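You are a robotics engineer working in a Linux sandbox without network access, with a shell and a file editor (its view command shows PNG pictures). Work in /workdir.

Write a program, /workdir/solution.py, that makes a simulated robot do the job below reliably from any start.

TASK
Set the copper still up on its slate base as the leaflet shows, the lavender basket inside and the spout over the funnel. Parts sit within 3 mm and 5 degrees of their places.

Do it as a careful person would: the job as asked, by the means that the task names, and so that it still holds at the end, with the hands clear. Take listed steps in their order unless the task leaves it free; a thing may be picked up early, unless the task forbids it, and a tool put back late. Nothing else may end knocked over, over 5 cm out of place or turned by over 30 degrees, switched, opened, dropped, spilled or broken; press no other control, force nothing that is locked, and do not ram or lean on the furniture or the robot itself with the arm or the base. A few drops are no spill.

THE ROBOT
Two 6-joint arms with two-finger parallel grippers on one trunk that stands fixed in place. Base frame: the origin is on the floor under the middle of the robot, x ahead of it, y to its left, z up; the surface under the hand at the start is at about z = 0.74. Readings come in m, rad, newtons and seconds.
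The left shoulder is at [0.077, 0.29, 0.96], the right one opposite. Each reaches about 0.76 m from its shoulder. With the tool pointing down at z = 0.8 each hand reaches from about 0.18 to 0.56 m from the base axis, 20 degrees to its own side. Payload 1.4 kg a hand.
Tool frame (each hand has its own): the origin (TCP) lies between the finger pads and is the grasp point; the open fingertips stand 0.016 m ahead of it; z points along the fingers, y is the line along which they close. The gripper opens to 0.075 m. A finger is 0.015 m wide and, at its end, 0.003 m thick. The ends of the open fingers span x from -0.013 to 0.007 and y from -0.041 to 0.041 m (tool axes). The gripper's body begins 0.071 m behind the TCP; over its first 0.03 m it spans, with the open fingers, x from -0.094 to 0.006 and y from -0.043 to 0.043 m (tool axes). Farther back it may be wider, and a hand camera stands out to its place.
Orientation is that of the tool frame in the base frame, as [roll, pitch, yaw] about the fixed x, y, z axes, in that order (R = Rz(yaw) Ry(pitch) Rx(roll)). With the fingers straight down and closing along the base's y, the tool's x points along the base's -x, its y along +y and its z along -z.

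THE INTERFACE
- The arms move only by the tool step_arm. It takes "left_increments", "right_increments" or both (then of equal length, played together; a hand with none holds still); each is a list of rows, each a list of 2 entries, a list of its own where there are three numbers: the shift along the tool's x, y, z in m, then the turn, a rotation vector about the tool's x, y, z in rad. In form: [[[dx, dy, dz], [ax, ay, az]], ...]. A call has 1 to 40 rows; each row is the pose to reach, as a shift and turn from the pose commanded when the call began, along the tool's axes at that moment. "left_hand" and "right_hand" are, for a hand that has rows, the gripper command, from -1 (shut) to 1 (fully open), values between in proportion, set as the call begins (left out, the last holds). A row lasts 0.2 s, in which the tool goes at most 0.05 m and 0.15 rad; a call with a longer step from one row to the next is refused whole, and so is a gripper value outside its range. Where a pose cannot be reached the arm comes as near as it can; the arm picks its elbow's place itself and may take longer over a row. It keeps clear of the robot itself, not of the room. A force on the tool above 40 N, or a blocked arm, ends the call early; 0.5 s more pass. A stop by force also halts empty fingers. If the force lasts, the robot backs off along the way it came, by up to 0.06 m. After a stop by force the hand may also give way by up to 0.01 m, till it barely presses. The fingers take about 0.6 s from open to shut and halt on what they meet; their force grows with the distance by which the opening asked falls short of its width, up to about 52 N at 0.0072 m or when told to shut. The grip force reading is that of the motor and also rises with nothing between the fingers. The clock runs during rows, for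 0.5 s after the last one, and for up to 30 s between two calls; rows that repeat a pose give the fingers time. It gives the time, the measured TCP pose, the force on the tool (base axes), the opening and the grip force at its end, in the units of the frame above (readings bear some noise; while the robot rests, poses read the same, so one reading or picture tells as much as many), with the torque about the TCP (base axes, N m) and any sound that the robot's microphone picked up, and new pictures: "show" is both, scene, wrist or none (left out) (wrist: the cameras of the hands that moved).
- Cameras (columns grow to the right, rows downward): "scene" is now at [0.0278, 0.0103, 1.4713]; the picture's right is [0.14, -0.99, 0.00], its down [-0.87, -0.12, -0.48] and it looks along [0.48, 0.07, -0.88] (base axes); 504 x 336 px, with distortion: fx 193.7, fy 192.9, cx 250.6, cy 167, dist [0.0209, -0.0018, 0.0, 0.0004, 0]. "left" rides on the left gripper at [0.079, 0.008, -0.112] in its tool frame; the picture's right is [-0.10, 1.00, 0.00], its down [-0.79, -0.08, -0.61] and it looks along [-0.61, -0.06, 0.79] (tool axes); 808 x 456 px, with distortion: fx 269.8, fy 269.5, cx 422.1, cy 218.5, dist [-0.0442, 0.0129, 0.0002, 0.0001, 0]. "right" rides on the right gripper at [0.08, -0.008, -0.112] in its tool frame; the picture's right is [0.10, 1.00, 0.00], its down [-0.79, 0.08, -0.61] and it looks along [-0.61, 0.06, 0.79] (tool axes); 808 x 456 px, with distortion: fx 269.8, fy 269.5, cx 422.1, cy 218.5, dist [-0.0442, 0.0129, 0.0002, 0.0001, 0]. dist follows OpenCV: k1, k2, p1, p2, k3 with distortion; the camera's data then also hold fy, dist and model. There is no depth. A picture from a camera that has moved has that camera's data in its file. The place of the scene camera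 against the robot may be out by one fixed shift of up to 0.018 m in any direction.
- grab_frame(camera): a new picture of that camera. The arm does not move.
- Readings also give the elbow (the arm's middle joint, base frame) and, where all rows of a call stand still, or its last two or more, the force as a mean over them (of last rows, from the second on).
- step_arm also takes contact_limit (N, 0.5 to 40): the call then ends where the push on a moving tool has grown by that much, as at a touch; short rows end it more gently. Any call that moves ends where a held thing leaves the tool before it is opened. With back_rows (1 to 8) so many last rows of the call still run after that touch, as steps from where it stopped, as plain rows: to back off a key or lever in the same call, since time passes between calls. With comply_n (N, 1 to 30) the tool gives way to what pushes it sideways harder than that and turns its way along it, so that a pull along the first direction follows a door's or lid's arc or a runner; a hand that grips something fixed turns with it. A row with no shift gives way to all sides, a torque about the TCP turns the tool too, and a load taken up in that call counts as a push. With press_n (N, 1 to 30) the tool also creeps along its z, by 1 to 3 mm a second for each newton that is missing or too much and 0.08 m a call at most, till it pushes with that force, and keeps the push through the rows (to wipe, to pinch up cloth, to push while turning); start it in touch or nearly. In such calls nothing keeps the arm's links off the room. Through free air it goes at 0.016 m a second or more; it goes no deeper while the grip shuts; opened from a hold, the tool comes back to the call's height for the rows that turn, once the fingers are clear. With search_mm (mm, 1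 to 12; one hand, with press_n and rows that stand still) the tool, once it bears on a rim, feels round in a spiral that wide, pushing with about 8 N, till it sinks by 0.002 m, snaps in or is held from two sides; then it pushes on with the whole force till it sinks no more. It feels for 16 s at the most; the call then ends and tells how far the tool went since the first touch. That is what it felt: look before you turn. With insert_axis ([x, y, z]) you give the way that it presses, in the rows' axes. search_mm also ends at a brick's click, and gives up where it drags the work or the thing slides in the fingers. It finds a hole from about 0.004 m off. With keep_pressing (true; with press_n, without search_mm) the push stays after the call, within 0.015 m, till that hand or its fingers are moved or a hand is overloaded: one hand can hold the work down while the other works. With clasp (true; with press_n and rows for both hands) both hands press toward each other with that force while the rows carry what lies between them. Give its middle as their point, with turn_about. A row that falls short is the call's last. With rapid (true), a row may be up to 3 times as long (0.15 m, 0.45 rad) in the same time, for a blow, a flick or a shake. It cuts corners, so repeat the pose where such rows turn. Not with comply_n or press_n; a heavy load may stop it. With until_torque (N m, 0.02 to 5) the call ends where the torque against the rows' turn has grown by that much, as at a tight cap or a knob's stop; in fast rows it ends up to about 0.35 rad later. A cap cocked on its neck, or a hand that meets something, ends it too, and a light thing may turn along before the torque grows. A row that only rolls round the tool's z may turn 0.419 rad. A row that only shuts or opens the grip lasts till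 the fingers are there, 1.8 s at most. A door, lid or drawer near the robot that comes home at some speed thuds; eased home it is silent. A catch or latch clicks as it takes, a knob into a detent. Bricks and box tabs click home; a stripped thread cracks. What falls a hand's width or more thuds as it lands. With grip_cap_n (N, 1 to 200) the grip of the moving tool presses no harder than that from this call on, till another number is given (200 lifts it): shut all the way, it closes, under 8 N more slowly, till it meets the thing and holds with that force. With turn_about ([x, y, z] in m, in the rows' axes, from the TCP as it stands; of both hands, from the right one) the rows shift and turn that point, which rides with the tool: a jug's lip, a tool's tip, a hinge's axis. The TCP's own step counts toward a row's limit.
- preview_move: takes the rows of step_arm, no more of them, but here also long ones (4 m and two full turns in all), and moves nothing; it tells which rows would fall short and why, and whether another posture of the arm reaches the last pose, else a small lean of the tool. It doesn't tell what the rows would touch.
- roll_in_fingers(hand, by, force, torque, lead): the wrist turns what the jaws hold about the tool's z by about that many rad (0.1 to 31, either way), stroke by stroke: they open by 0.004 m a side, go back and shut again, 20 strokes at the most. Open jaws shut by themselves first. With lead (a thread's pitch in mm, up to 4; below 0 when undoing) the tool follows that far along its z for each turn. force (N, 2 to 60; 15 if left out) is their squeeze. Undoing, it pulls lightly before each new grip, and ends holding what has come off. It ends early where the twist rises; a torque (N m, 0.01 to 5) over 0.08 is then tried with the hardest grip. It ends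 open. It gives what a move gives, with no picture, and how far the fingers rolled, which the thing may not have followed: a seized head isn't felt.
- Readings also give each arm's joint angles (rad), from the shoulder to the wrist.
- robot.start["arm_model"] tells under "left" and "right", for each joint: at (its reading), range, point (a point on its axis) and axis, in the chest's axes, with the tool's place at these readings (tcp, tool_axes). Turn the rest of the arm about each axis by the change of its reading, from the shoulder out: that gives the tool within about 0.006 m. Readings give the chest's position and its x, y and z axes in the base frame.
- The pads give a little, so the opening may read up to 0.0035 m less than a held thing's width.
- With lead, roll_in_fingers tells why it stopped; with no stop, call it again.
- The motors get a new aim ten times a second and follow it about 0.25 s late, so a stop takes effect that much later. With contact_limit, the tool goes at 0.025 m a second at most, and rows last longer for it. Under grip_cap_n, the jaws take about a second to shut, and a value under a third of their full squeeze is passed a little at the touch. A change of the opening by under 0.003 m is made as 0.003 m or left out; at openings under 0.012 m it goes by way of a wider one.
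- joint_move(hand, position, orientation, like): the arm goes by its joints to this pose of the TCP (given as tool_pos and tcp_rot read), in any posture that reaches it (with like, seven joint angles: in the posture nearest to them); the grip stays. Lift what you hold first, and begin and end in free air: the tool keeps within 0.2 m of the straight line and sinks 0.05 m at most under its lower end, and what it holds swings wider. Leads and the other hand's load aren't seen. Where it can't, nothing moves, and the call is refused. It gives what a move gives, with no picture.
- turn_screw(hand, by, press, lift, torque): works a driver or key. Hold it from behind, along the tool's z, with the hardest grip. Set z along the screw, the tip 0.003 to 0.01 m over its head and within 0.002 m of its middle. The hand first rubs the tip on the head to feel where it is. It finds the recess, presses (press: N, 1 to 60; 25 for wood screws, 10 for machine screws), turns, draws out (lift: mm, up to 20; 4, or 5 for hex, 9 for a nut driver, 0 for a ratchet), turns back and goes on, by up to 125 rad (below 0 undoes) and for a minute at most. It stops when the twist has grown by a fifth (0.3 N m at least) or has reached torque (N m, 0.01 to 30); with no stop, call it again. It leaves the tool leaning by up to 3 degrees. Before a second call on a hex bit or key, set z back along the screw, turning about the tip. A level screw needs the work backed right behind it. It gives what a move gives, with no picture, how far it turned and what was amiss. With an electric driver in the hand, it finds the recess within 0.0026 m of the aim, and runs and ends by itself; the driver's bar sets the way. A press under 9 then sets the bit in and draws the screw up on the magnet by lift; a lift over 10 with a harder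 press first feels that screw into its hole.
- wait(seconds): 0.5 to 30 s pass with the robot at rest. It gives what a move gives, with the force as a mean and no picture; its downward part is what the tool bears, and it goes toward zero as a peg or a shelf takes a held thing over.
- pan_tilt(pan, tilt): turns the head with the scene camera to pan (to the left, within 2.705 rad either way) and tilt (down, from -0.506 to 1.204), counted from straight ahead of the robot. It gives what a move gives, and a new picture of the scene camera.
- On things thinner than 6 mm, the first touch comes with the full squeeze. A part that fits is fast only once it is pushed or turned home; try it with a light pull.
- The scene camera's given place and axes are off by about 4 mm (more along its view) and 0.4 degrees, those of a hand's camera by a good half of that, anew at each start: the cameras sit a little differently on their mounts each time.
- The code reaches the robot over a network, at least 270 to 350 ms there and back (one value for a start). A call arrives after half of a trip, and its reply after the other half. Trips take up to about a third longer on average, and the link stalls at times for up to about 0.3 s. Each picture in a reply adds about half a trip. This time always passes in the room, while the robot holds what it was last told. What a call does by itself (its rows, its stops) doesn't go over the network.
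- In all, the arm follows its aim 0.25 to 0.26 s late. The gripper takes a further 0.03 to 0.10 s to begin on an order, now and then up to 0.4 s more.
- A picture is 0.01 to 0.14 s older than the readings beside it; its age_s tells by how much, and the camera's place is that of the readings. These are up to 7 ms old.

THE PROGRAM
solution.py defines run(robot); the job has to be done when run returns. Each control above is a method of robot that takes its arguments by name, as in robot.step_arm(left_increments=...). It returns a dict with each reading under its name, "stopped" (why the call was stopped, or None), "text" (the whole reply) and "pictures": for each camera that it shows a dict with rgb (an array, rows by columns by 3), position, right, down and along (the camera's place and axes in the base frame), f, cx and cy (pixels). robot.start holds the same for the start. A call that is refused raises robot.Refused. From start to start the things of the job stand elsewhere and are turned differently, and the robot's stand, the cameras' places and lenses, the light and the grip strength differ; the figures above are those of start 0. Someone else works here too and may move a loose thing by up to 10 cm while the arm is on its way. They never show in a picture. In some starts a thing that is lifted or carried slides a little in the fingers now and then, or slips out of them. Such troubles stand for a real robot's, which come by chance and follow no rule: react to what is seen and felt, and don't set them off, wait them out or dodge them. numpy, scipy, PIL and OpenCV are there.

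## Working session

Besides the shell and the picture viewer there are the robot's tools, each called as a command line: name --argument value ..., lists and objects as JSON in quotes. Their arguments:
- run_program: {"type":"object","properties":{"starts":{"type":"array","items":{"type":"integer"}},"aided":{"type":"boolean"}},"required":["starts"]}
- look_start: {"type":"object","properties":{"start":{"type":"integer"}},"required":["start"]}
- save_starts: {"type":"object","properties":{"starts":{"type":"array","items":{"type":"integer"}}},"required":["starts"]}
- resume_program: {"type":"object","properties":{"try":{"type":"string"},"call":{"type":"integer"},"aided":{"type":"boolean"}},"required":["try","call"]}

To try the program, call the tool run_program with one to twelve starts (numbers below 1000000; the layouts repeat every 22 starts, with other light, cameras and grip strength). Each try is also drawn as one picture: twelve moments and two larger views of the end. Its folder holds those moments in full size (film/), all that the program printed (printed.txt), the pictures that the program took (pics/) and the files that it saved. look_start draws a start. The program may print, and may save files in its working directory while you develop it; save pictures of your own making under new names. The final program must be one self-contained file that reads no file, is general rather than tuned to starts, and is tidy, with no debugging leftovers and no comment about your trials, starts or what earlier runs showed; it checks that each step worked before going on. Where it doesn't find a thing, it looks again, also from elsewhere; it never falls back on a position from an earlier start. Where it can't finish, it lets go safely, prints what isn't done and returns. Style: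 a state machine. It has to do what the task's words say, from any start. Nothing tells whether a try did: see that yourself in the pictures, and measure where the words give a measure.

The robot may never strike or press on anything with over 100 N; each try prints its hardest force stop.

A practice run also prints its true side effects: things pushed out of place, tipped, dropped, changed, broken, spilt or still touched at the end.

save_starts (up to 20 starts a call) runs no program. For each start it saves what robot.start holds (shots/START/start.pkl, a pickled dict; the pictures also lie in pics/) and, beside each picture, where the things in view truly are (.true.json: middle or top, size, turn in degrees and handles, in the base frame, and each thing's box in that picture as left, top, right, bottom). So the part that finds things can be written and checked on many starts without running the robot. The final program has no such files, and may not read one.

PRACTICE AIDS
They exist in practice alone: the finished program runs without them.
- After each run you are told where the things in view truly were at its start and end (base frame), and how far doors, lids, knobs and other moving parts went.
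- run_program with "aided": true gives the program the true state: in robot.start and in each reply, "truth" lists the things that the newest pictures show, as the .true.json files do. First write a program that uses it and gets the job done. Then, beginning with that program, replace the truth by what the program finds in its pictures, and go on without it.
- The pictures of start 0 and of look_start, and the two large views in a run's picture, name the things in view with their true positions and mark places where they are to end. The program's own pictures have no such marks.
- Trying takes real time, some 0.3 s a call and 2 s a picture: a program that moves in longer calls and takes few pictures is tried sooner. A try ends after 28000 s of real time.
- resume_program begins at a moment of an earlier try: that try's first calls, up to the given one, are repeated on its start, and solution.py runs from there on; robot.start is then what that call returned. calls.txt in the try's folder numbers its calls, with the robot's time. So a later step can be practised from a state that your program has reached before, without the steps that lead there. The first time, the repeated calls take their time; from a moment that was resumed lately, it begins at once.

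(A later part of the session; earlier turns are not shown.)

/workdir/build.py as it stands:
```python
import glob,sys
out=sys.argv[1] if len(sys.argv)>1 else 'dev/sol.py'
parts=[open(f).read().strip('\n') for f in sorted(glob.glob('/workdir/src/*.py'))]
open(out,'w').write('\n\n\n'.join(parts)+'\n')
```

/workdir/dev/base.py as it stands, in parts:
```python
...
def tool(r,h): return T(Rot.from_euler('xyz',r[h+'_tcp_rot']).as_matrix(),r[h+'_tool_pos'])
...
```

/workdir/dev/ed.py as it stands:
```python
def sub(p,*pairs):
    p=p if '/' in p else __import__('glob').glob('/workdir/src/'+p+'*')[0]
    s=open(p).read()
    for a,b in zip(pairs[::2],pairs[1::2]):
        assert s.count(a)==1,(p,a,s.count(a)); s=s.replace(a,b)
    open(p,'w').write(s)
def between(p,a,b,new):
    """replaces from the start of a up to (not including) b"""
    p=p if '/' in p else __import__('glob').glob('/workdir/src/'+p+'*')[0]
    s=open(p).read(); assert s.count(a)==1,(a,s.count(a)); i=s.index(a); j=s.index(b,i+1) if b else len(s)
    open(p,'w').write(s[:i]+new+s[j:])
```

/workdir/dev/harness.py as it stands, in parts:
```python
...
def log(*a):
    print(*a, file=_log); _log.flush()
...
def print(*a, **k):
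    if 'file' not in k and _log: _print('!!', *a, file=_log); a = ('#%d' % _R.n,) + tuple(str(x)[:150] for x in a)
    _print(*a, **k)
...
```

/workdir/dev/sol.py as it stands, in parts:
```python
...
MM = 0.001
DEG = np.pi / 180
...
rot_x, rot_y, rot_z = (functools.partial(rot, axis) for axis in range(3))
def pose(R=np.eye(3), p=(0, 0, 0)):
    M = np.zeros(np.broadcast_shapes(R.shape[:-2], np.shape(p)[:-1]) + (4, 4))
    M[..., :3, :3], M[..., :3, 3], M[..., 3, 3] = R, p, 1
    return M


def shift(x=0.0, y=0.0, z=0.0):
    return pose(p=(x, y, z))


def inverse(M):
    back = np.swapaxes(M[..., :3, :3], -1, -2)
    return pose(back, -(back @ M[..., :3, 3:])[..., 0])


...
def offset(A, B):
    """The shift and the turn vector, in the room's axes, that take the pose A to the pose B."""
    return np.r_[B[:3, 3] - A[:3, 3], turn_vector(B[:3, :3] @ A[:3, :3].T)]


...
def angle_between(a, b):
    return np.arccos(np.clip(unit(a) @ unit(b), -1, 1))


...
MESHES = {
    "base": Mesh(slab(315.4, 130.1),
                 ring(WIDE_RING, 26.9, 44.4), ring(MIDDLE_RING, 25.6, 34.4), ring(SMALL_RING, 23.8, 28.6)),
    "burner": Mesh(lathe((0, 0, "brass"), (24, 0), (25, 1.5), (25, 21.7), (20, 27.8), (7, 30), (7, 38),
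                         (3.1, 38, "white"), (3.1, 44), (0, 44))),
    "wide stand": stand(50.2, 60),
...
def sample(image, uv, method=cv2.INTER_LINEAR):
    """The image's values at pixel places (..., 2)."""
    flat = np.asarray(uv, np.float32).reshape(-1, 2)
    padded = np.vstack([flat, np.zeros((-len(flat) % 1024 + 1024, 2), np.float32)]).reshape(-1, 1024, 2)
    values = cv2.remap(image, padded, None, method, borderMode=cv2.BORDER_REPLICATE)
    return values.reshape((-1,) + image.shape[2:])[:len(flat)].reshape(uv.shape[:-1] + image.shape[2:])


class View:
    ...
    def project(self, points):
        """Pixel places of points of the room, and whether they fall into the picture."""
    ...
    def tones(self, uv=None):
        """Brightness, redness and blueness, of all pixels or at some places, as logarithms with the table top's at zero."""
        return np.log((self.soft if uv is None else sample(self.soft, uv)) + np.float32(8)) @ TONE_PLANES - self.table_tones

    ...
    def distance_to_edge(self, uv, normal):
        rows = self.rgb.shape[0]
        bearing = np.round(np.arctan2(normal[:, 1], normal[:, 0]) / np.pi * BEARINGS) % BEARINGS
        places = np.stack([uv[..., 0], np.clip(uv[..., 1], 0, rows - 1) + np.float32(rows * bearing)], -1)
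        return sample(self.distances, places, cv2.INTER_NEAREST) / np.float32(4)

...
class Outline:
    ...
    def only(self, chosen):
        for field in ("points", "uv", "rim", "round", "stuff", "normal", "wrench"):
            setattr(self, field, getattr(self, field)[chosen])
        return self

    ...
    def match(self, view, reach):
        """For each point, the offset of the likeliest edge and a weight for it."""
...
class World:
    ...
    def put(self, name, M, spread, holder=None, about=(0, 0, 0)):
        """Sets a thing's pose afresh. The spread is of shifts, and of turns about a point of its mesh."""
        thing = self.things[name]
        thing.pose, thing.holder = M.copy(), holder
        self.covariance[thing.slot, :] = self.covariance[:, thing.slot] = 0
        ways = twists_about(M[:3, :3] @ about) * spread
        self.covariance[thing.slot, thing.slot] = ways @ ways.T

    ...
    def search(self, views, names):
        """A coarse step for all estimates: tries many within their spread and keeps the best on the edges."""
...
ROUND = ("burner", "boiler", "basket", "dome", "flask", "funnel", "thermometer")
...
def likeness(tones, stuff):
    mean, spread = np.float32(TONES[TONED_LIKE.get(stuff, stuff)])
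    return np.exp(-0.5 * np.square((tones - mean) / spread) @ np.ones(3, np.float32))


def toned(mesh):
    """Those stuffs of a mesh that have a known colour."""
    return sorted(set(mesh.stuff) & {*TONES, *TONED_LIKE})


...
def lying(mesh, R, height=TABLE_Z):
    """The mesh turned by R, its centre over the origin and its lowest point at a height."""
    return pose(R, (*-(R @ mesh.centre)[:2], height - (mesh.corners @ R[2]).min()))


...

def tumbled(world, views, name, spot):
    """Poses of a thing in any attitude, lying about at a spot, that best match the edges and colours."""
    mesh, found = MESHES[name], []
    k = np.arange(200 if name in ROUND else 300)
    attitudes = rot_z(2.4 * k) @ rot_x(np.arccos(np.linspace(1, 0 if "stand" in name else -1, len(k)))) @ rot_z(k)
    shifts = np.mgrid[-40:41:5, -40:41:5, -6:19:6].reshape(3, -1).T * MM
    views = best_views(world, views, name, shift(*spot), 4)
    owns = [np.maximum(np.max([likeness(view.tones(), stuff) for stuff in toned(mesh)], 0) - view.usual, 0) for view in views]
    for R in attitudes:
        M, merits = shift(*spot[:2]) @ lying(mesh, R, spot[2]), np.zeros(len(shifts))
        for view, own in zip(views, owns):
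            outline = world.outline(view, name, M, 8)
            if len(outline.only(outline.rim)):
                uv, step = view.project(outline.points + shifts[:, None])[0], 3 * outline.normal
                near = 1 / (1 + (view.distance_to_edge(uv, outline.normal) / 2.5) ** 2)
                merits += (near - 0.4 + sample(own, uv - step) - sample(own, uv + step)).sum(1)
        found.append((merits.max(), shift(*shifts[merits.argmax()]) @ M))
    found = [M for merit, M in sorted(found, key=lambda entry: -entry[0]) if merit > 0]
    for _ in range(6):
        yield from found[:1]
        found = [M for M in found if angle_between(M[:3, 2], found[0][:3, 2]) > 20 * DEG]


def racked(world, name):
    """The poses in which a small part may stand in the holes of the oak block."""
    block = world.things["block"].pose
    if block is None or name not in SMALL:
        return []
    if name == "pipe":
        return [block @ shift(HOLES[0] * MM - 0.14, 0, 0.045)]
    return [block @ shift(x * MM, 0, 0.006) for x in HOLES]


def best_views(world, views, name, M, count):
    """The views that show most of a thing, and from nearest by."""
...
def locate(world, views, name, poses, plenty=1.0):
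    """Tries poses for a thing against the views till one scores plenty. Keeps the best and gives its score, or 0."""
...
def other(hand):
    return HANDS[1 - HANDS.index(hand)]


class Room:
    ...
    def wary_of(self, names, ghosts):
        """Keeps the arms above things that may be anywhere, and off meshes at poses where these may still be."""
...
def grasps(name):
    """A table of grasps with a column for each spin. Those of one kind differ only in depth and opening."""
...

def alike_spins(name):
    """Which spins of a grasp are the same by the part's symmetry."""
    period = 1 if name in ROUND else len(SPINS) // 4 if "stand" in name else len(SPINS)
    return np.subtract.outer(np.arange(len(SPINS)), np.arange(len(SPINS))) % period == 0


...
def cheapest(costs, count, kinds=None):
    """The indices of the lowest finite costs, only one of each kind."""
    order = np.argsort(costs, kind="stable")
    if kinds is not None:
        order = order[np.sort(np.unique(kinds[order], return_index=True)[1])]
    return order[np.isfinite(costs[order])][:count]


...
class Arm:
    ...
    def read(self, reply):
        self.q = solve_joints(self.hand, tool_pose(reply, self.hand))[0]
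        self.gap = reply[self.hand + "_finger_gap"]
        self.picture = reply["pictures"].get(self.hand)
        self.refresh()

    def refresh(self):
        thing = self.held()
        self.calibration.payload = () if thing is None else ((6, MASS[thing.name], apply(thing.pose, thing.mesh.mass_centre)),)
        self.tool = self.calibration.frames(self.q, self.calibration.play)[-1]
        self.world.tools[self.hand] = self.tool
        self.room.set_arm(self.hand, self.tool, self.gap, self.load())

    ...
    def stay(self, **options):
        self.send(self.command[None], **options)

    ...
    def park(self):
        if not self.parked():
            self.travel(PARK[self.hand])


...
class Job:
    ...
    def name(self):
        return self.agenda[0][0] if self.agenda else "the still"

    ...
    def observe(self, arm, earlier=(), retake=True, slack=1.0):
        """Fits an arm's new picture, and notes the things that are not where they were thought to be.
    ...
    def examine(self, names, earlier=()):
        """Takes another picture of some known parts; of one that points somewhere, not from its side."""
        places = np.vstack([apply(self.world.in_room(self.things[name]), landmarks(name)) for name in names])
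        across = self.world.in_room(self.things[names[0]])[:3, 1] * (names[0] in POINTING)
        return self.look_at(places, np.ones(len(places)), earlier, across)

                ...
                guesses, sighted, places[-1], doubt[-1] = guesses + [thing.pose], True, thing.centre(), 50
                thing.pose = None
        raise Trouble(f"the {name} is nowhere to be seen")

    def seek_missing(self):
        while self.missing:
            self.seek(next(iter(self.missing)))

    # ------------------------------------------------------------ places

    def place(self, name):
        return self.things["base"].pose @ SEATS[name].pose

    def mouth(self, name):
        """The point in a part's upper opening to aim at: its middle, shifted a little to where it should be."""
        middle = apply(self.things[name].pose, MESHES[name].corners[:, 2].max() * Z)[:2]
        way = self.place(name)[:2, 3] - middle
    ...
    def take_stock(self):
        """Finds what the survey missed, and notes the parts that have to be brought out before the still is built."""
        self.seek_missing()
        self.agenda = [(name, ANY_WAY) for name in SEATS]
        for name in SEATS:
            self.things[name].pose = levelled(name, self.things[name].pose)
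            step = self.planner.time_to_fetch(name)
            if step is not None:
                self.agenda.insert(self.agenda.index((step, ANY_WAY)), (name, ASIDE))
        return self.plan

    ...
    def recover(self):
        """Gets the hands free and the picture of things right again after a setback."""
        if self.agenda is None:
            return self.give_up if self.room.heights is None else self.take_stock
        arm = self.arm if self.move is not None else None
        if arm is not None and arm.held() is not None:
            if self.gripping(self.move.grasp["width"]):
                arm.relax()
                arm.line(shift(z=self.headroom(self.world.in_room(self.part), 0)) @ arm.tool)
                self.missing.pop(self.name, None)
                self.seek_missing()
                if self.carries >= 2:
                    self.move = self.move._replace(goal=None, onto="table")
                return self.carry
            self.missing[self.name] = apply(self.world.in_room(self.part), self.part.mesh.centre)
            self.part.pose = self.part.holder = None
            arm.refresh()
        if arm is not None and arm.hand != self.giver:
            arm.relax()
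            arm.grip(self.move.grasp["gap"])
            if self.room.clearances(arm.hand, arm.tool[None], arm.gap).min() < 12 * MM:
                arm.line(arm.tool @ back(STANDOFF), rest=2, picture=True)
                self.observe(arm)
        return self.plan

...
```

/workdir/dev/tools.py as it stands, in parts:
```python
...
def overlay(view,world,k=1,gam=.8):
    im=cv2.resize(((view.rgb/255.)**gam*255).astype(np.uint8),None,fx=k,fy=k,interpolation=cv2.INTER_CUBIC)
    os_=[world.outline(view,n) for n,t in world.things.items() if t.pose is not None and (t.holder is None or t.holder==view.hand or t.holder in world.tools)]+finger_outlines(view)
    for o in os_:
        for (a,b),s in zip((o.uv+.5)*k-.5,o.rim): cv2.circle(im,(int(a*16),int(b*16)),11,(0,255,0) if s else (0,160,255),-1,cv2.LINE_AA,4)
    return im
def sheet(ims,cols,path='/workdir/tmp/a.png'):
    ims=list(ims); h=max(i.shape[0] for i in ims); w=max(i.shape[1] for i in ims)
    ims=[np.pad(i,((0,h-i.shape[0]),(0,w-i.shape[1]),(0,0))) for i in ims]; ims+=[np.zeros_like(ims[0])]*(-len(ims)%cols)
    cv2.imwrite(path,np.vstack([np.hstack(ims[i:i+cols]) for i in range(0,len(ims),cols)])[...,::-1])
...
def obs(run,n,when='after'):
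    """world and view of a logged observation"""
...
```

View /workdir/tmp/a.png

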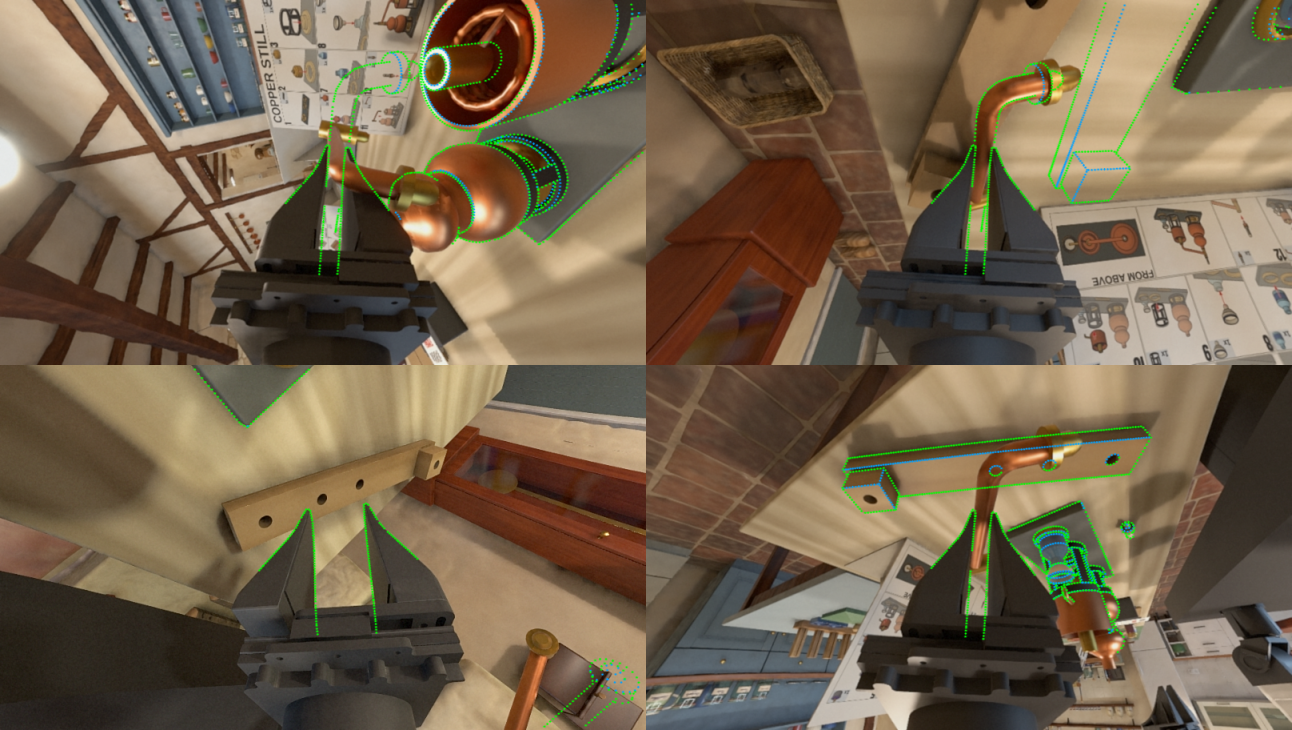

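```bash
cd /workdir && python - <<'E'
import glob,re
for f in sorted(glob.glob('runs/0[2-3]*/log.txt')):
    st=None; drop=-99; L=open(f).read().split('\n')
    for i,l in enumerate(L):
        m=re.match(r'([A-Z_]+) (.+?) #(\d+)',l)
        if m: st,name,n=m.groups()
        if 'TEST DROP' in l: drop=int(n)
        if l.strip().startswith('OBS') and st in('CARRY','CENTRE','SIGHT'):
            mm=re.search(re.escape(name[:5])+r' ([\d.]+)/(\d+) d([\d.]+)',l)
            miss=l.split('missing')[1]
            if repr(name) in miss or (mm and (float(mm[3])>4 or float(mm[1])<.6)):
                print(f[5:17],st,name,l.split()[1],mm and mm.groups(),miss[:30],'INJ' if int(n)-drop<12 else '')
E
```

```text
023_start45/ CARRY wide stand #63 ('0.87', '502', '5.3')  [] 1.3s 
023_start45/ CARRY tall stand #151 ('0.79', '478', '5.4')  [] 3.8s 
023_start46/ CARRY wide stand #40 ('0.84', '543', '4.3')  [] 1.0s 
023_start47/ CARRY wide stand #41 ('0.86', '490', '4.3')  [] 1.7s 
023_start48/ CARRY wide stand #53 ('0.89', '480', '4.7')  [] 1.9s 
023_start48/ CARRY pipe #191 ('0.24', '162', '0.0')  ['pipe'] 0.7s 
023_start48/ CARRY pipe #194 ('0.20', '163', '0.0')  ['pipe'] 0.8s 
023_start48/ CARRY pipe #197 ('0.19', '164', '0.0')  ['pipe'] 0.6s 
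023_start48/ CARRY pipe #200 ('0.49', '165', '0.9')  [] 0.6s 
023_start50/ CARRY wide stand #45 ('0.85', '551', '4.6')  [] 0.8s 
023_start50/ CARRY tall stand #129 ('0.88', '409', '4.8')  [] 1.1s 
023_start52/ CARRY wide stand #45 ('0.82', '529', '5.0')  [] 2.0s 
023_start52/ CARRY tall stand #123 ('0.93', '441', '4.1')  [] 1.1s 
023_start55/ CARRY pot #133 ('0.87', '246', '11.5')  [] 2.8s 
023_start62/ CARRY wide stand #53 ('0.75', '456', '5.0')  [] 1.2s 
023_start64/ CARRY wide stand #40 ('0.80', '527', '6.4')  [] 2.8s 
023_start64/ CARRY tall stand #144 ('0.90', '428', '4.5')  [] 1.3s 
024_start66/ CARRY boiler #74 ('0.97', '224', '4.6')  [] 0.5s 
024_start66/ CARRY tall stand #196 ('0.82', '458', '4.4')  [] 0.9s 
024_start71/ CARRY wide stand #42 ('0.87', '517', '4.5')  [] 0.9s 
024_start71/ CARRY dome #113 ('0.85', '164', '5.0')  [] 0.7s 
024_start71/ CARRY tall stand #175 ('0.90', '469', '7.0')  [] 2.3s 
024_start71/ CARRY pot #197 ('0.87', '270', '12.7')  [] 4.3s 
024_start73/ CARRY tall stand #170 ('0.90', '423', '6.6')  [] 1.7s 
024_start75/ CARRY wide stand #46 ('0.87', '501', '4.9')  [] 0.9s 
024_start75/ CARRY tall stand #184 ('0.91', '460', '6.7')  [] 1.9s 
024_start79/ CARRY wide stand #42 ('0.82', '524', '4.8')  [] 0.9s 
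024_start82/ CARRY wide stand #48 ('0.81', '459', '5.0')  [] 2.3s 
024_start82/ CARRY dome #108 ('0.87', '170', '4.2')  [] 0.8s 
024_start82/ CARRY tall stand #173 ('0.87', '468', '4.7')  [] 1.1s 
024_start85/ CARRY wide stand #47 ('0.93', '502', '5.0')  [] 1.0s 
024_start85/ CARRY tall stand #169 ('0.93', '406', '4.5')  [] 1.8s 
024_start87/ CARRY wide stand #43 ('0.85', '507', '5.5')  [] 3.7s 
025_start65/ CARRY wide stand #47 ('0.69', '491', '6.4')  [] 2.9s 
025_start76/ CARRY wide stand #58 ('0.82', '492', '4.5')  [] 0.9s 
025_start78/ CARRY wide stand #47 ('0.86', '478', '5.4')  [] 2.0s 
025_start78/ CARRY tall stand #178 ('0.92', '413', '4.6')  [] 1.1s 
025_start80/ CARRY wide stand #42 ('0.91', '479', '4.4')  [] 0.8s 
025_start80/ CARRY tall stand #152 ('0.91', '431', '4.3')  [] 0.9s 
025_start81/ CARRY wide stand #50 ('0.89', '520', '6.1')  [] 2.2s 
025_start83/ CARRY wide stand #44 ('0.77', '518', '6.3')  [] 0.8s 
025_start83/ CARRY tall stand #169 ('0.95', '420', '4.8')  [] 1.2s 
025_start84/ CARRY wide stand #65 ('0.83', '482', '4.5')  [] 0.9s 
025_start86/ CARRY wide stand #49 ('0.92', '519', '5.3')  [] 1.9s 
025_start86/ CARRY thermometer #171 ('0.58', '26', '0.6')  [] 0.4s 
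025_start86/ CARRY tall stand #185 ('0.91', '454', '4.2')  [] 1.4s 
026_start79/ CARRY wide stand #46 ('0.80', '518', '6.3')  [] 1.2s 
026_start79/ CARRY tall stand #182 ('0.83', '466', '4.5')  [] 1.1s 
026_start89/ CARRY wide stand #53 ('0.85', '514', '4.8')  [] 1.4s 
026_start91/ CARRY wide stand #43 ('0.78', '456', '4.7')  [] 1.0s 
026_start91/ CARRY tall stand #164 ('0.89', '425', '5.5')  [] 1.1s 
026_start92/ CARRY wide stand #52 ('0.79', '472', '4.3')  [] 1.0s 
026_start92/ CARRY funnel #157 ('0.77', '70', '7.8')  [] 0.4s 
026_start94/ CARRY wide stand #46 ('0.84', '543', '5.4')  [] 2.0s 
026_start94/ CARRY tall stand #221 ('0.77', '448', '4.7')  [] 1.1s 
026_start96/ CARRY wide stand #47 ('0.83', '513', '5.2')  [] 0.8s 
026_start99/ CARRY wide stand #45 ('0.78', '486', '4.6')  [] 0.9s 
027_start101 CARRY wide stand #51 ('0.81', '477', '4.7')  []  0.5s 
027_start103 CARRY wide stand #43 ('0.91', '517', '4.3')  []  0.6s 
027_start103 CARRY tall stand #202 ('0.83', '429', '6.1')  []  1.1s 
027_start106 CARRY wide stand #66 ('0.83', '488', '5.6')  []  0.7s 
027_start109 CARRY wide stand #47 ('0.78', '512', '6.4')  [] RETAKE1 2.6s 
027_start110 CARRY burner #35 ('0.98', '102', '10.2')  []  0.5s 
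027_start114 CARRY wide stand #46 ('0.83', '476', '4.6')  []  0.7s 
027_start118 CARRY wide stand #44 ('0.87', '519', '5.1')  []  1.3s 
027_start118 CARRY tall stand #159 ('0.89', '422', '5.5')  []  2.1s 
027_start119 CARRY wide stand #45 ('0.79', '513', '5.8')  []  2.2s 
027_start119 CARRY dome #107 ('0.94', '162', '4.1')  []  1.2s 
027_start119 CARRY tall stand #160 ('0.88', '418', '19.4')  []  2.2s 
028_start122 CARRY wide stand #45 ('0.82', '477', '4.9')  []  0.9s 
028_start125 CARRY wide stand #46 ('0.94', '518', '6.0')  []  1.9s 
028_start125 CARRY tall stand #179 ('0.89', '436', '5.0')  []  2.1s 
028_start128 CARRY wide stand #61 ('0.75', '469', '5.6')  []  1.1s 
028_start128 CARRY tall stand #189 ('0.89', '479', '4.2')  []  2.2s 
028_start130 CARRY wide stand #53 ('0.91', '466', '6.3')  []  1.2s 
028_start130 CARRY tall stand #201 ('0.90', '416', '5.4')  []  0.9s 
028_start131 CARRY wide stand #47 ('0.89', '503', '6.1')  []  2.8s 
028_start138 CARRY wide stand #45 ('0.86', '539', '5.5')  []  1.0s 
028_start138 CARRY tall stand #174 ('0.93', '415', '4.1')  []  1.2s 
029_start111 CARRY wide stand #49 ('0.90', '513', '4.6')  []  1.0s 
029_start111 CARRY tall stand #193 ('0.93', '404', '5.1')  []  5.4s 
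029_start113 CARRY wide stand #69 ('0.87', '480', '4.8')  []  1.0s 
029_start115 CARRY wide stand #47 ('0.75', '505', '4.7')  []  1.0s 
029_start115 CARRY tall stand #194 ('0.88', '460', '6.7')  []  5.8s 
029_start117 CARRY wide stand #44 ('0.88', '463', '4.7')  []  1.3s 
029_start117 CARRY flask #129 ('0.92', '102', '13.6')  []  0.9s INJ
029_start117 CARRY tall stand #171 ('0.87', '416', '4.1')  []  2.5s 
029_start121 CARRY wide stand #42 ('0.86', '484', '4.1')  []  1.0s 
029_start126 CARRY wide stand #58 ('0.84', '473', '4.7')  []  1.7s 
029_start127 CARRY tall stand #175 ('0.93', '405', '4.4')  []  3.9s 
031_start140 CARRY wide stand #44 ('0.79', '522', '12.6')  []  1.1s 
031_start140 CARRY tall stand #170 ('0.91', '405', '4.3')  []  1.1s 
031_start141 CARRY wide stand #46 ('0.77', '525', '5.6')  []  1.1s 
031_start141 CARRY tall stand #210 ('0.90', '421', '5.0')  []  1.5s 
031_start141 SIGHT pipe #262 ('0.88', '69', '5.3')  []  0.6s 
031_start142 CARRY wide stand #68 ('0.87', '518', '7.4')  []  1.9s 
031_start143 CARRY pot #193 ('0.97', '151', '4.3')  []  0.4s 
031_start144 CARRY dome #116 ('0.91', '162', '6.3')  []  0.9s 
031_start145 CARRY wide stand #49 ('0.79', '521', '5.1')  []  0.8s 
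031_start146 CARRY wide stand #45 ('0.89', '487', '4.4')  []  0.6s 
031_start147 CARRY wide stand #50 ('0.93', '515', '4.9')  []  0.5s 
031_start147 CARRY tall stand #192 ('0.90', '427', '5.1')  []  1.5s 
031_start147 CARRY pipe #236 ('0.25', '123', '0.0')  ['pipe']  0.6s INJ
031_start147 CARRY pipe #240 ('0.55', '123', '5.6')  ['block'] RETAKE1 0.7s INJ
```

```bash
cd /workdir && cat > tmp/e.py <<'E'
from ed import *
between('50','def tumbled(','def racked(','''def likeliest(world, views, name, poses, shifts):
    """A few unlike poses of a thing that best match the edges and colours, out of many with some shifts for each."""
    owns = [np.maximum(np.max([likeness(view.tones(), stuff) for stuff in toned(MESHES[name])], 0) - view.usual, 0)
            for view in views]
    found = []
    for M in poses:
        merits = np.zeros(len(shifts))
        for view, own in zip(views, owns):
            outline = world.outline(view, name, M, 8)
            if len(outline.only(outline.rim)):
                uv, step = view.project(outline.points + shifts[:, None])[0], 3 * outline.normal
                near = 1 / (1 + (view.distance_to_edge(uv, outline.normal) / 2.5) ** 2)
                merits += (near - 0.4 + sample(own, uv - step) - sample(own, uv + step)).sum(1)
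        found.append((merits.max(), shift(*shifts[merits.argmax()]) @ M))
    found = [M for merit, M in sorted(found, key=lambda entry: -entry[0]) if merit > 0]
    for _ in range(6):
        yield from found[:1]
        found = [M for M in found if angle_between(M[:3, 2], found[0][:3, 2]) > 20 * DEG]


def tumbled(world, views, name, spot):
    """Likely poses of a thing in any attitude, lying about at a spot."""
    k = np.arange(200 if name in ROUND else 300)
    attitudes = rot_z(2.4 * k) @ rot_x(np.arccos(np.linspace(1, 0 if "stand" in name else -1, len(k)))) @ rot_z(k)
    poses = (shift(*spot[:2]) @ lying(MESHES[name], R, spot[2]) for R in attitudes)
    shifts = np.mgrid[-40:41:5, -40:41:5, -6:19:6].reshape(3, -1).T * MM
    return likeliest(world, best_views(world, views, name, shift(*spot), 4), name, poses, shifts)


''')
sub('65','def alike_spins(name):','''def pinched(name, tool, gap):
    """The poses in which a part may be held by a hand at a gap, and the shifts by which it may have slid from these."""
    table = grasps(name)[:, :1 if name in ROUND else None].ravel()
    chosen = cheapest(np.where(np.abs(table["width"] - gap) < 5 * MM, table["cost"], np.inf), 1200, table["kind"])
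    return tool @ inverse(table["tool"][chosen]), np.mgrid[-16:17:4, :1, -16:17:4].reshape(3, -1).T @ tool[:3, :3].T * MM


def alike_spins(name):''')
E
./py tmp/e.py && python build.py && cat > tmp/h1.py <<'E'
from tools import *
import time
ims=[]
for spec in sys.argv[1:]:
    run,ns=spec.split(':'); w,v=obs(run,int(ns)); name=v.o['name']; t=w.things[name]; old=t.pose.copy(); t0=time.time()
    t.pose=t.holder=None
    P,S=pinched(name,v.tool,v.gap)
    s=locate(w,[v],name,likeliest(w,[v],name,P,S),1.2)
    print(spec,name,len(P),'score %.2f'%s,'%.1fs'%(time.time()-t0), '' if not s else (offset(v.tool@old,t.pose)*np.repeat([1e3,1/DEG],3)).round())
    ims.append(cv2.resize(overlay(v,w)[:,150:700],(412,342),interpolation=cv2.INTER_AREA))
sheet(ims,3)
E
./py tmp/h1.py 031_start147:236 031_start147:240 031_start141:261 031_start140:44 031_start143:193 031_start144:116; ls runs/023_start48/obs019*
```

```text
031_start147:236 pipe 1022 score 0.00 3.8s 
031_start147:240 pipe 1022 score 1.25 2.2s [-17.   8. -41.   8.  23.   2.]
031_start141:261 pipe 1022 score 1.11 4.9s [-0. -2.  1. -1.  0.  0.]
031_start140:44 wide stand 336 score 1.08 3.2s [   0.   -0.   -0.   -5.    3. -180.]
031_start143:193 pot 384 score 1.19 3.0s [-0.  0. -0.  0.  0. -0.]
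031_start144:116 dome 19 score 1.13 1.0s [  0.  -0.  -0.   0.  -1. -60.]ls: cannot access 'runs/023_start48/obs019*': No such file or directory
```

View /workdir/tmp/a.png

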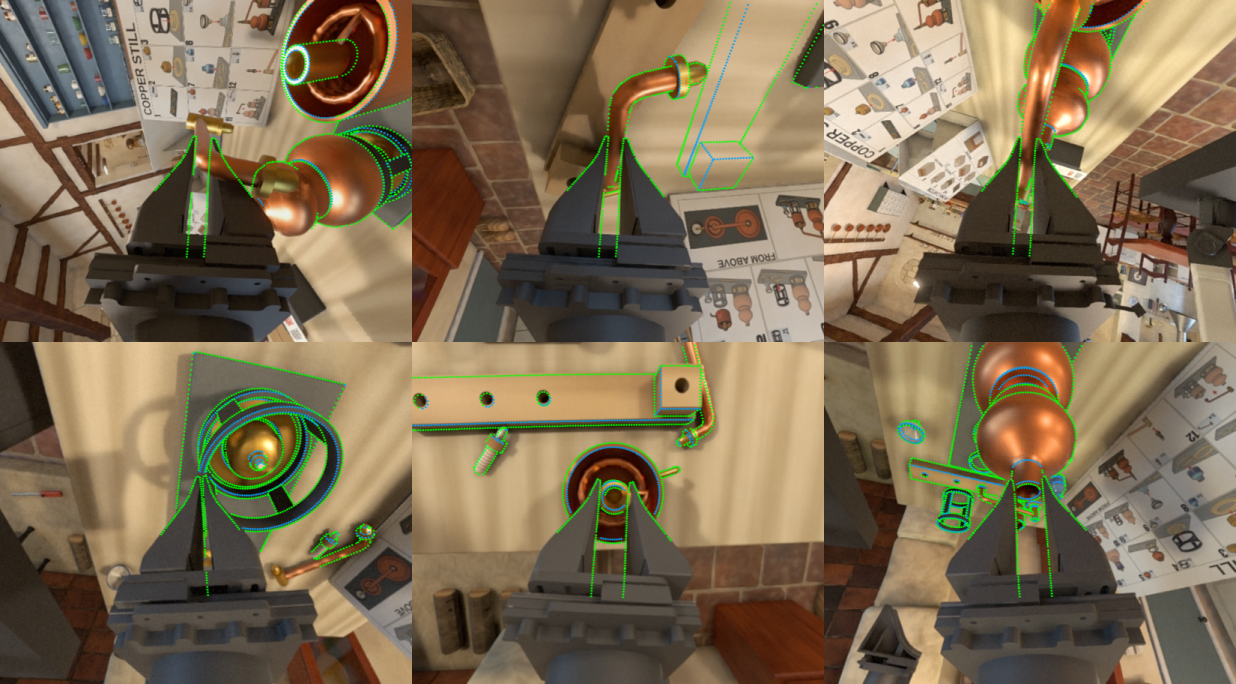

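```bash
cd /workdir && cat > tmp/e.py <<'E'
from ed import *
between('80','    def seek_missing(self):','    # ------------------------------------------------------------ places','''    def seek_in_hand(self, name):
        """Finds afresh how a part lies in the fingers, by pictures from both hands."""
        world, thing, arm = self.world, self.things[name], self.arm
        poses, shifts = pinched(name, arm.tool, arm.gap)
        arm.stay(picture=True)
        views = [self.observe(arm)]
        world.steady = views[0]
        with contextlib.suppress(Trouble), self.room.wary_of([name], [(thing.mesh, M) for M in poses[::len(poses) // 12 + 1]]):
            for _ in range(2):
                views.append(self.examine([name], views))
        held, thing.pose, thing.holder = thing.pose, None, None
        if locate(world, views, name, likeliest(world, views, name, poses, shifts), self.PLAIN_MATCH):
            held = inverse(arm.tool) @ thing.pose
        world.put(name, held, np.repeat([1.5 * MM, 2 * DEG], 3), arm.hand, thing.mesh.centre)
        world.steady = None
        del self.missing[name]
        arm.refresh()
        self.arms[other(arm.hand)].park()

    def seek_missing(self):
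        while self.missing:
            name = next(iter(self.missing))
            (self.seek if self.things[name].holder is None else self.seek_in_hand)(name)

''')
sub('80','''                self.missing.pop(self.name, None)
                self.seek_missing()''','''                self.seek_missing()''')
E
./py tmp/e.py; sed -n 232,239p runs/031_start147/calls.txt | cut -c1-150; ls runs/031_start147/state023*; ./mk '{"resume":"/workdir/runs/031_start147/state0235_carry.pkl","stop":"thermometer"}'
```

```text
232 560.3 s step_arm
233 562.0 s step_arm
234 563.1 s step_arm
235 564.4 s step_arm
236 565.9 s step_arm
237 567.8 s step_arm
238 569.1 s step_arm
239 575.7 s step_arm
runs/031_start147/state0233_recover.pkl
runs/031_start147/state0235_carry.pkl
runs/031_start147/state0236_recover.pkl
runs/031_start147/state0238_carry.pkl
{"resume":"/workdir/runs/031_start147/state0235_carry.pkl","stop":"thermometer"}
```

resume_program --try "031_start147" --call 235 --aided true

```text
start 147: the program ran to its end; ended at 682 s after 37 calls; force stops 0; side effects: none; picture: runs/032_start147/film.png
truly, at the start (base frame, m): slate still base middle [0.356, 0.044, 0.753], turned -86.0 degrees; spirit burner middle [0.283, 0.271, 0.762], turned -29.0 degrees; wide iron stand middle [0.302, 0.416, 0.77], turned -21.0 degrees; copper boiler middle [0.462, 0.401, 0.778], turned 177.0 degrees; lavender basket middle [0.501, 0.019, 0.769], turned -40.0 degrees; onion dome middle [0.511, 0.155, 0.781], turned 3.0 degrees; small glass flask middle [0.421, -0.3, 0.768], turned 116.0 degrees; enamel funnel middle [0.236, -0.087, 0.757], turned -91.0 degrees; tall iron stand middle [0.313, -0.255, 0.785], turned -180.0 degrees; cooling pot middle [0.526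, -0.294, 0.785], turned 0.0 degrees; swan neck pipe middle [0.47, -0.147, 0.759], turned 115.0 degrees; thermometer middle [0.212, -0.024, 0.749], turned -79.0 degrees; drilled oak block middle [0.367, -0.172, 0.762], turned 180.0 degrees; leaflet middle [0.674, 0.017, 0.873], turned -90.0 degrees
truly, at the end (base frame, m): slate still base middle [0.356, 0.044, 0.753], turned -86.0 degrees; spirit burner middle [0.348, 0.137, 0.78], turned -24.0 degrees; wide iron stand middle [0.348, 0.136, 0.788], turned -86.0 degrees; copper boiler middle [0.35, 0.136, 0.848], turned 136.0 degrees; onion dome middle [0.349, 0.136, 0.913], turned -9.0 degrees; small glass flask middle [0.364, -0.075, 0.786], turned 151.0 degrees; enamel funnel middle [0.365, -0.076, 0.817], turned -102.0 degrees; tall iron stand middle [0.36, -0.005, 0.803], turned -176.0 degrees; cooling pot middle [0.361, -0.02, 0.885], turned -86.0 degrees; swan neck pipe middle [0.354, 0.067, 0.956], turned -85.0 degrees; address label middle [0.26, 0.56, 0.815], turned -90.0 degrees; label feeder middle [0.286, 0.56, 0.777], turned -90.0 degrees; drilled oak block middle [0.368, -0.172, 0.762], turned 180.0 degrees; leaflet middle [0.674, 0.017, 0.873], turned -90.0 degrees; brown carton back bottom flap middle [0.234, 0.785, 0.751], turned to 0.0 degrees (shut 90.0, open 0.0); brown carton back wall middle [0.323, 0.785, 0.751], turned to 178.0 degrees (shut 90.0, open 0.0)
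truly, parts that move: brown carton back bottom flap turns from 90 (shut) to 0 (open) degrees: 0 at the start, 0 to 0 on the way, 0 at the end; brown carton right top flap turns from 90 (shut) to 0 (open) degrees: -0 at the start, -0 to -0 on the way, -0 at the end; brown carton back wall turns from 90 (shut) to 0 (open) degrees: 178 at the start, 178 to 178 on the way, 178 at the end
#236 pipe: things are not as they were
TRUE over 2.6mm/3deg: ther(127,-117,-263|0,96)
```

```bash
cd /workdir && ./lg 032_start147 | cut -c1-1200; for s in 140 141 142 143 144 145 146; do tail -1 runs/031_start$s/log.txt; done; ./lg 031_start143 205 225 | cut -c1-150; cp -r src tmp/src_v25; ./mk '{}'
```

```text
#236 pipe 0.30/124 d0.0 ['pipe'] ; !! pipe: things are not as they were; #239 dome 0.55/69 d0.1|pipe 0.28/123 d0.0 ['pipe'] ; #240 pipe 0.70/82 d10.6 ['pipe'] ; #241 pipe 0.39/85 d0.1 ['pipe'] ; FAR #243 7.3; #243 pipe 0.49/140 d1.2 ; SET_DOWN pipe #246 ; #251 pipe 0.93/148 d8.5 ; 
pipe #251 right seat cost 4.2 lean 1/90; #252 pipe 0.91/175 d0.5 ; #253 pipe 0.81/220 d0.1 ; #257 pipe 0.93/139 d0.9 ; SIGHT pipe #257 ; #258 pipe 0.91/161 d0.2 ; CENTRE pipe #264 ; #265 pipe 0.96/127 d0.1 ; SET_DOWN pipe #267 ; #271 pipe 0.95/195 d1.4 ; SITS [-0.1 -1.2  0.8] tilt 0.1 yaw -0.2; TRUE burn(-1,-1,0|0,0) wide(0,-2,0|0,0) boil(0,0,-0|0,0) bask(-1,-0,-0|0,0) dome(0,-1,0|0,0) flas(-0,-0,0|0,0) funn(1,1,0|0,0) tall(2,1,0|0,0) pot(-0,1,0|0,0) pipe(-1,-2,-0|1,0) ther(127,-117,-263|0,96); END; 
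END real 876
END real 985
END real 1006
END real 1188
END real 948
END real 1020
END real 963

 #205 r rows 2 [ 2 7 -8 7 -3 -2] F [ 2 -2 0] gap 40.9 miss [-0.3 -0.3 -1.2] 0.1deg
 #206 r rows 1 [ 0 5 -3 2 -5 -7] F [-2 0 0] gap 23.4
LIFT pot #206 t=570 
 #207 r rows 6 [ 2 -22 -3 -1 -12 7] F [-1 1 -3] gap 23.4 miss [ 1.7 -0. 0.7] 0.4deg
CARRY pot #207 t=572 
 #208 r rows 24 [ 1 -12 -9 -18 17 2] F [ 1 2 -1] gap 23.4 miss [travel] 1.5
 #209 r rows 1 [ 2 -11 -9 -18 17 2] F [ 1 1 -2] gap 23.4
 OBS #209 dome 0.91/133 d1.9|pot 0.91/285 d1.0 [] RETAKE1 1.2s
LOWER pot #209 t=580 
 #210 r rows 3 [ -2 -27 3 -30 16 -7] F [ 1 3 -1] gap 23.4 miss [-1.7 0.4 -1.3] 0.5deg
 #211 r rows 2 [ -2 -22 -5 -22 14 -9] F [ 1 3 -1] gap 23.4 miss [0. 0.8 1.6] 0.4deg
 #212 r rows 2 [ -2 -14 -20 -9 14 1] F [ 1 3 -1] gap 23.4 miss [-0.3 -1. -1.9] 0.5deg
 #213 r rows 2 [ -2 -7 -29 -2 14 4] F [ 0 -1 -3] gap 23.4 miss [ 0. -0.2 0.1] 0.2deg
 #214 r rows 3 [ -2 -5 -11 -17 14 6] F [-2 -2 -3] gap 23.4 miss [0.4 0.7 4.1] 0.2deg
!! pot: it is caught on the rim of its seat
RECOVER pot #214 t=588 
 #215 r rows 1 [ 0 -9 -6 -2 3 -1] F [-5 -8 -5] gap 23.4
 #216 r rows 4 [ 0 -16 -8 -13 10 4] F [3 6 0] gap 23.4 miss [-0.1 1.6 2.3] 0.4deg
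CARRY pot #216 t=591 
 #217 r rows 3 [ -1 -17 -3 -25 15 -2] F [-1 -2 -2] gap 23.4 miss [travel] 1.4
 OBS #217 pot 0.86/287 d0.1 [] 0.7s
SIGHT pot #217 t=592 
 #218 l rows 24 [-4 0 3 -2 1 3] F [1 0 0] gap 40.9 miss [travel] 1.0
 OBS #218 pot 0.76/89 d0.1|therm 0.78/18 d1.3 [] 0.5s
 #219 l rows 24 [ 2 4 3 -1 3 -6] F [0 1 0] gap 40.9 miss [travel] 0.6
LOWER pot #219 t=605 
 #220 r rows 2 [ -1 -20 -6 -21 15 -7] F [-1 -1 -4] gap 23.4 miss [-0.6 0.4 -0.9] 0.2deg
 #221 r rows 2 [ -1 -21 -5 -18 16 -2] F [ 1 3 -2] gap 23.4 miss [ 0.1 0.8 -0.3] 0.2deg
 #222 r rows 2 [ -2 -21 -6 -18 15 1] F [ 0 3 -1] gap 23.4 miss [-0.5 0.1 -0.3] 0.2deg
 #223 r rows 2 [ -3 -18 -6 -20 9 -2] F [-3 -6 -4] gap 23.4 miss [ 0.5 -0.6 0.8] 0.4deg
CENTRE pot #223 t=610 
 #224 r rows 1 [ -3 -18 -4 -22 9 -2] F [ 0 1 -2] gap 23.4
 OBS #224 pot 0.87/271 d0.1 [] 0.8s
 #225 r rows 2 [ -3 -15 -10 -18 11 -2] F [-2 -3 -3] gap 23.4 miss [-1.1 0. -0.3] 0.2deg

{}
```

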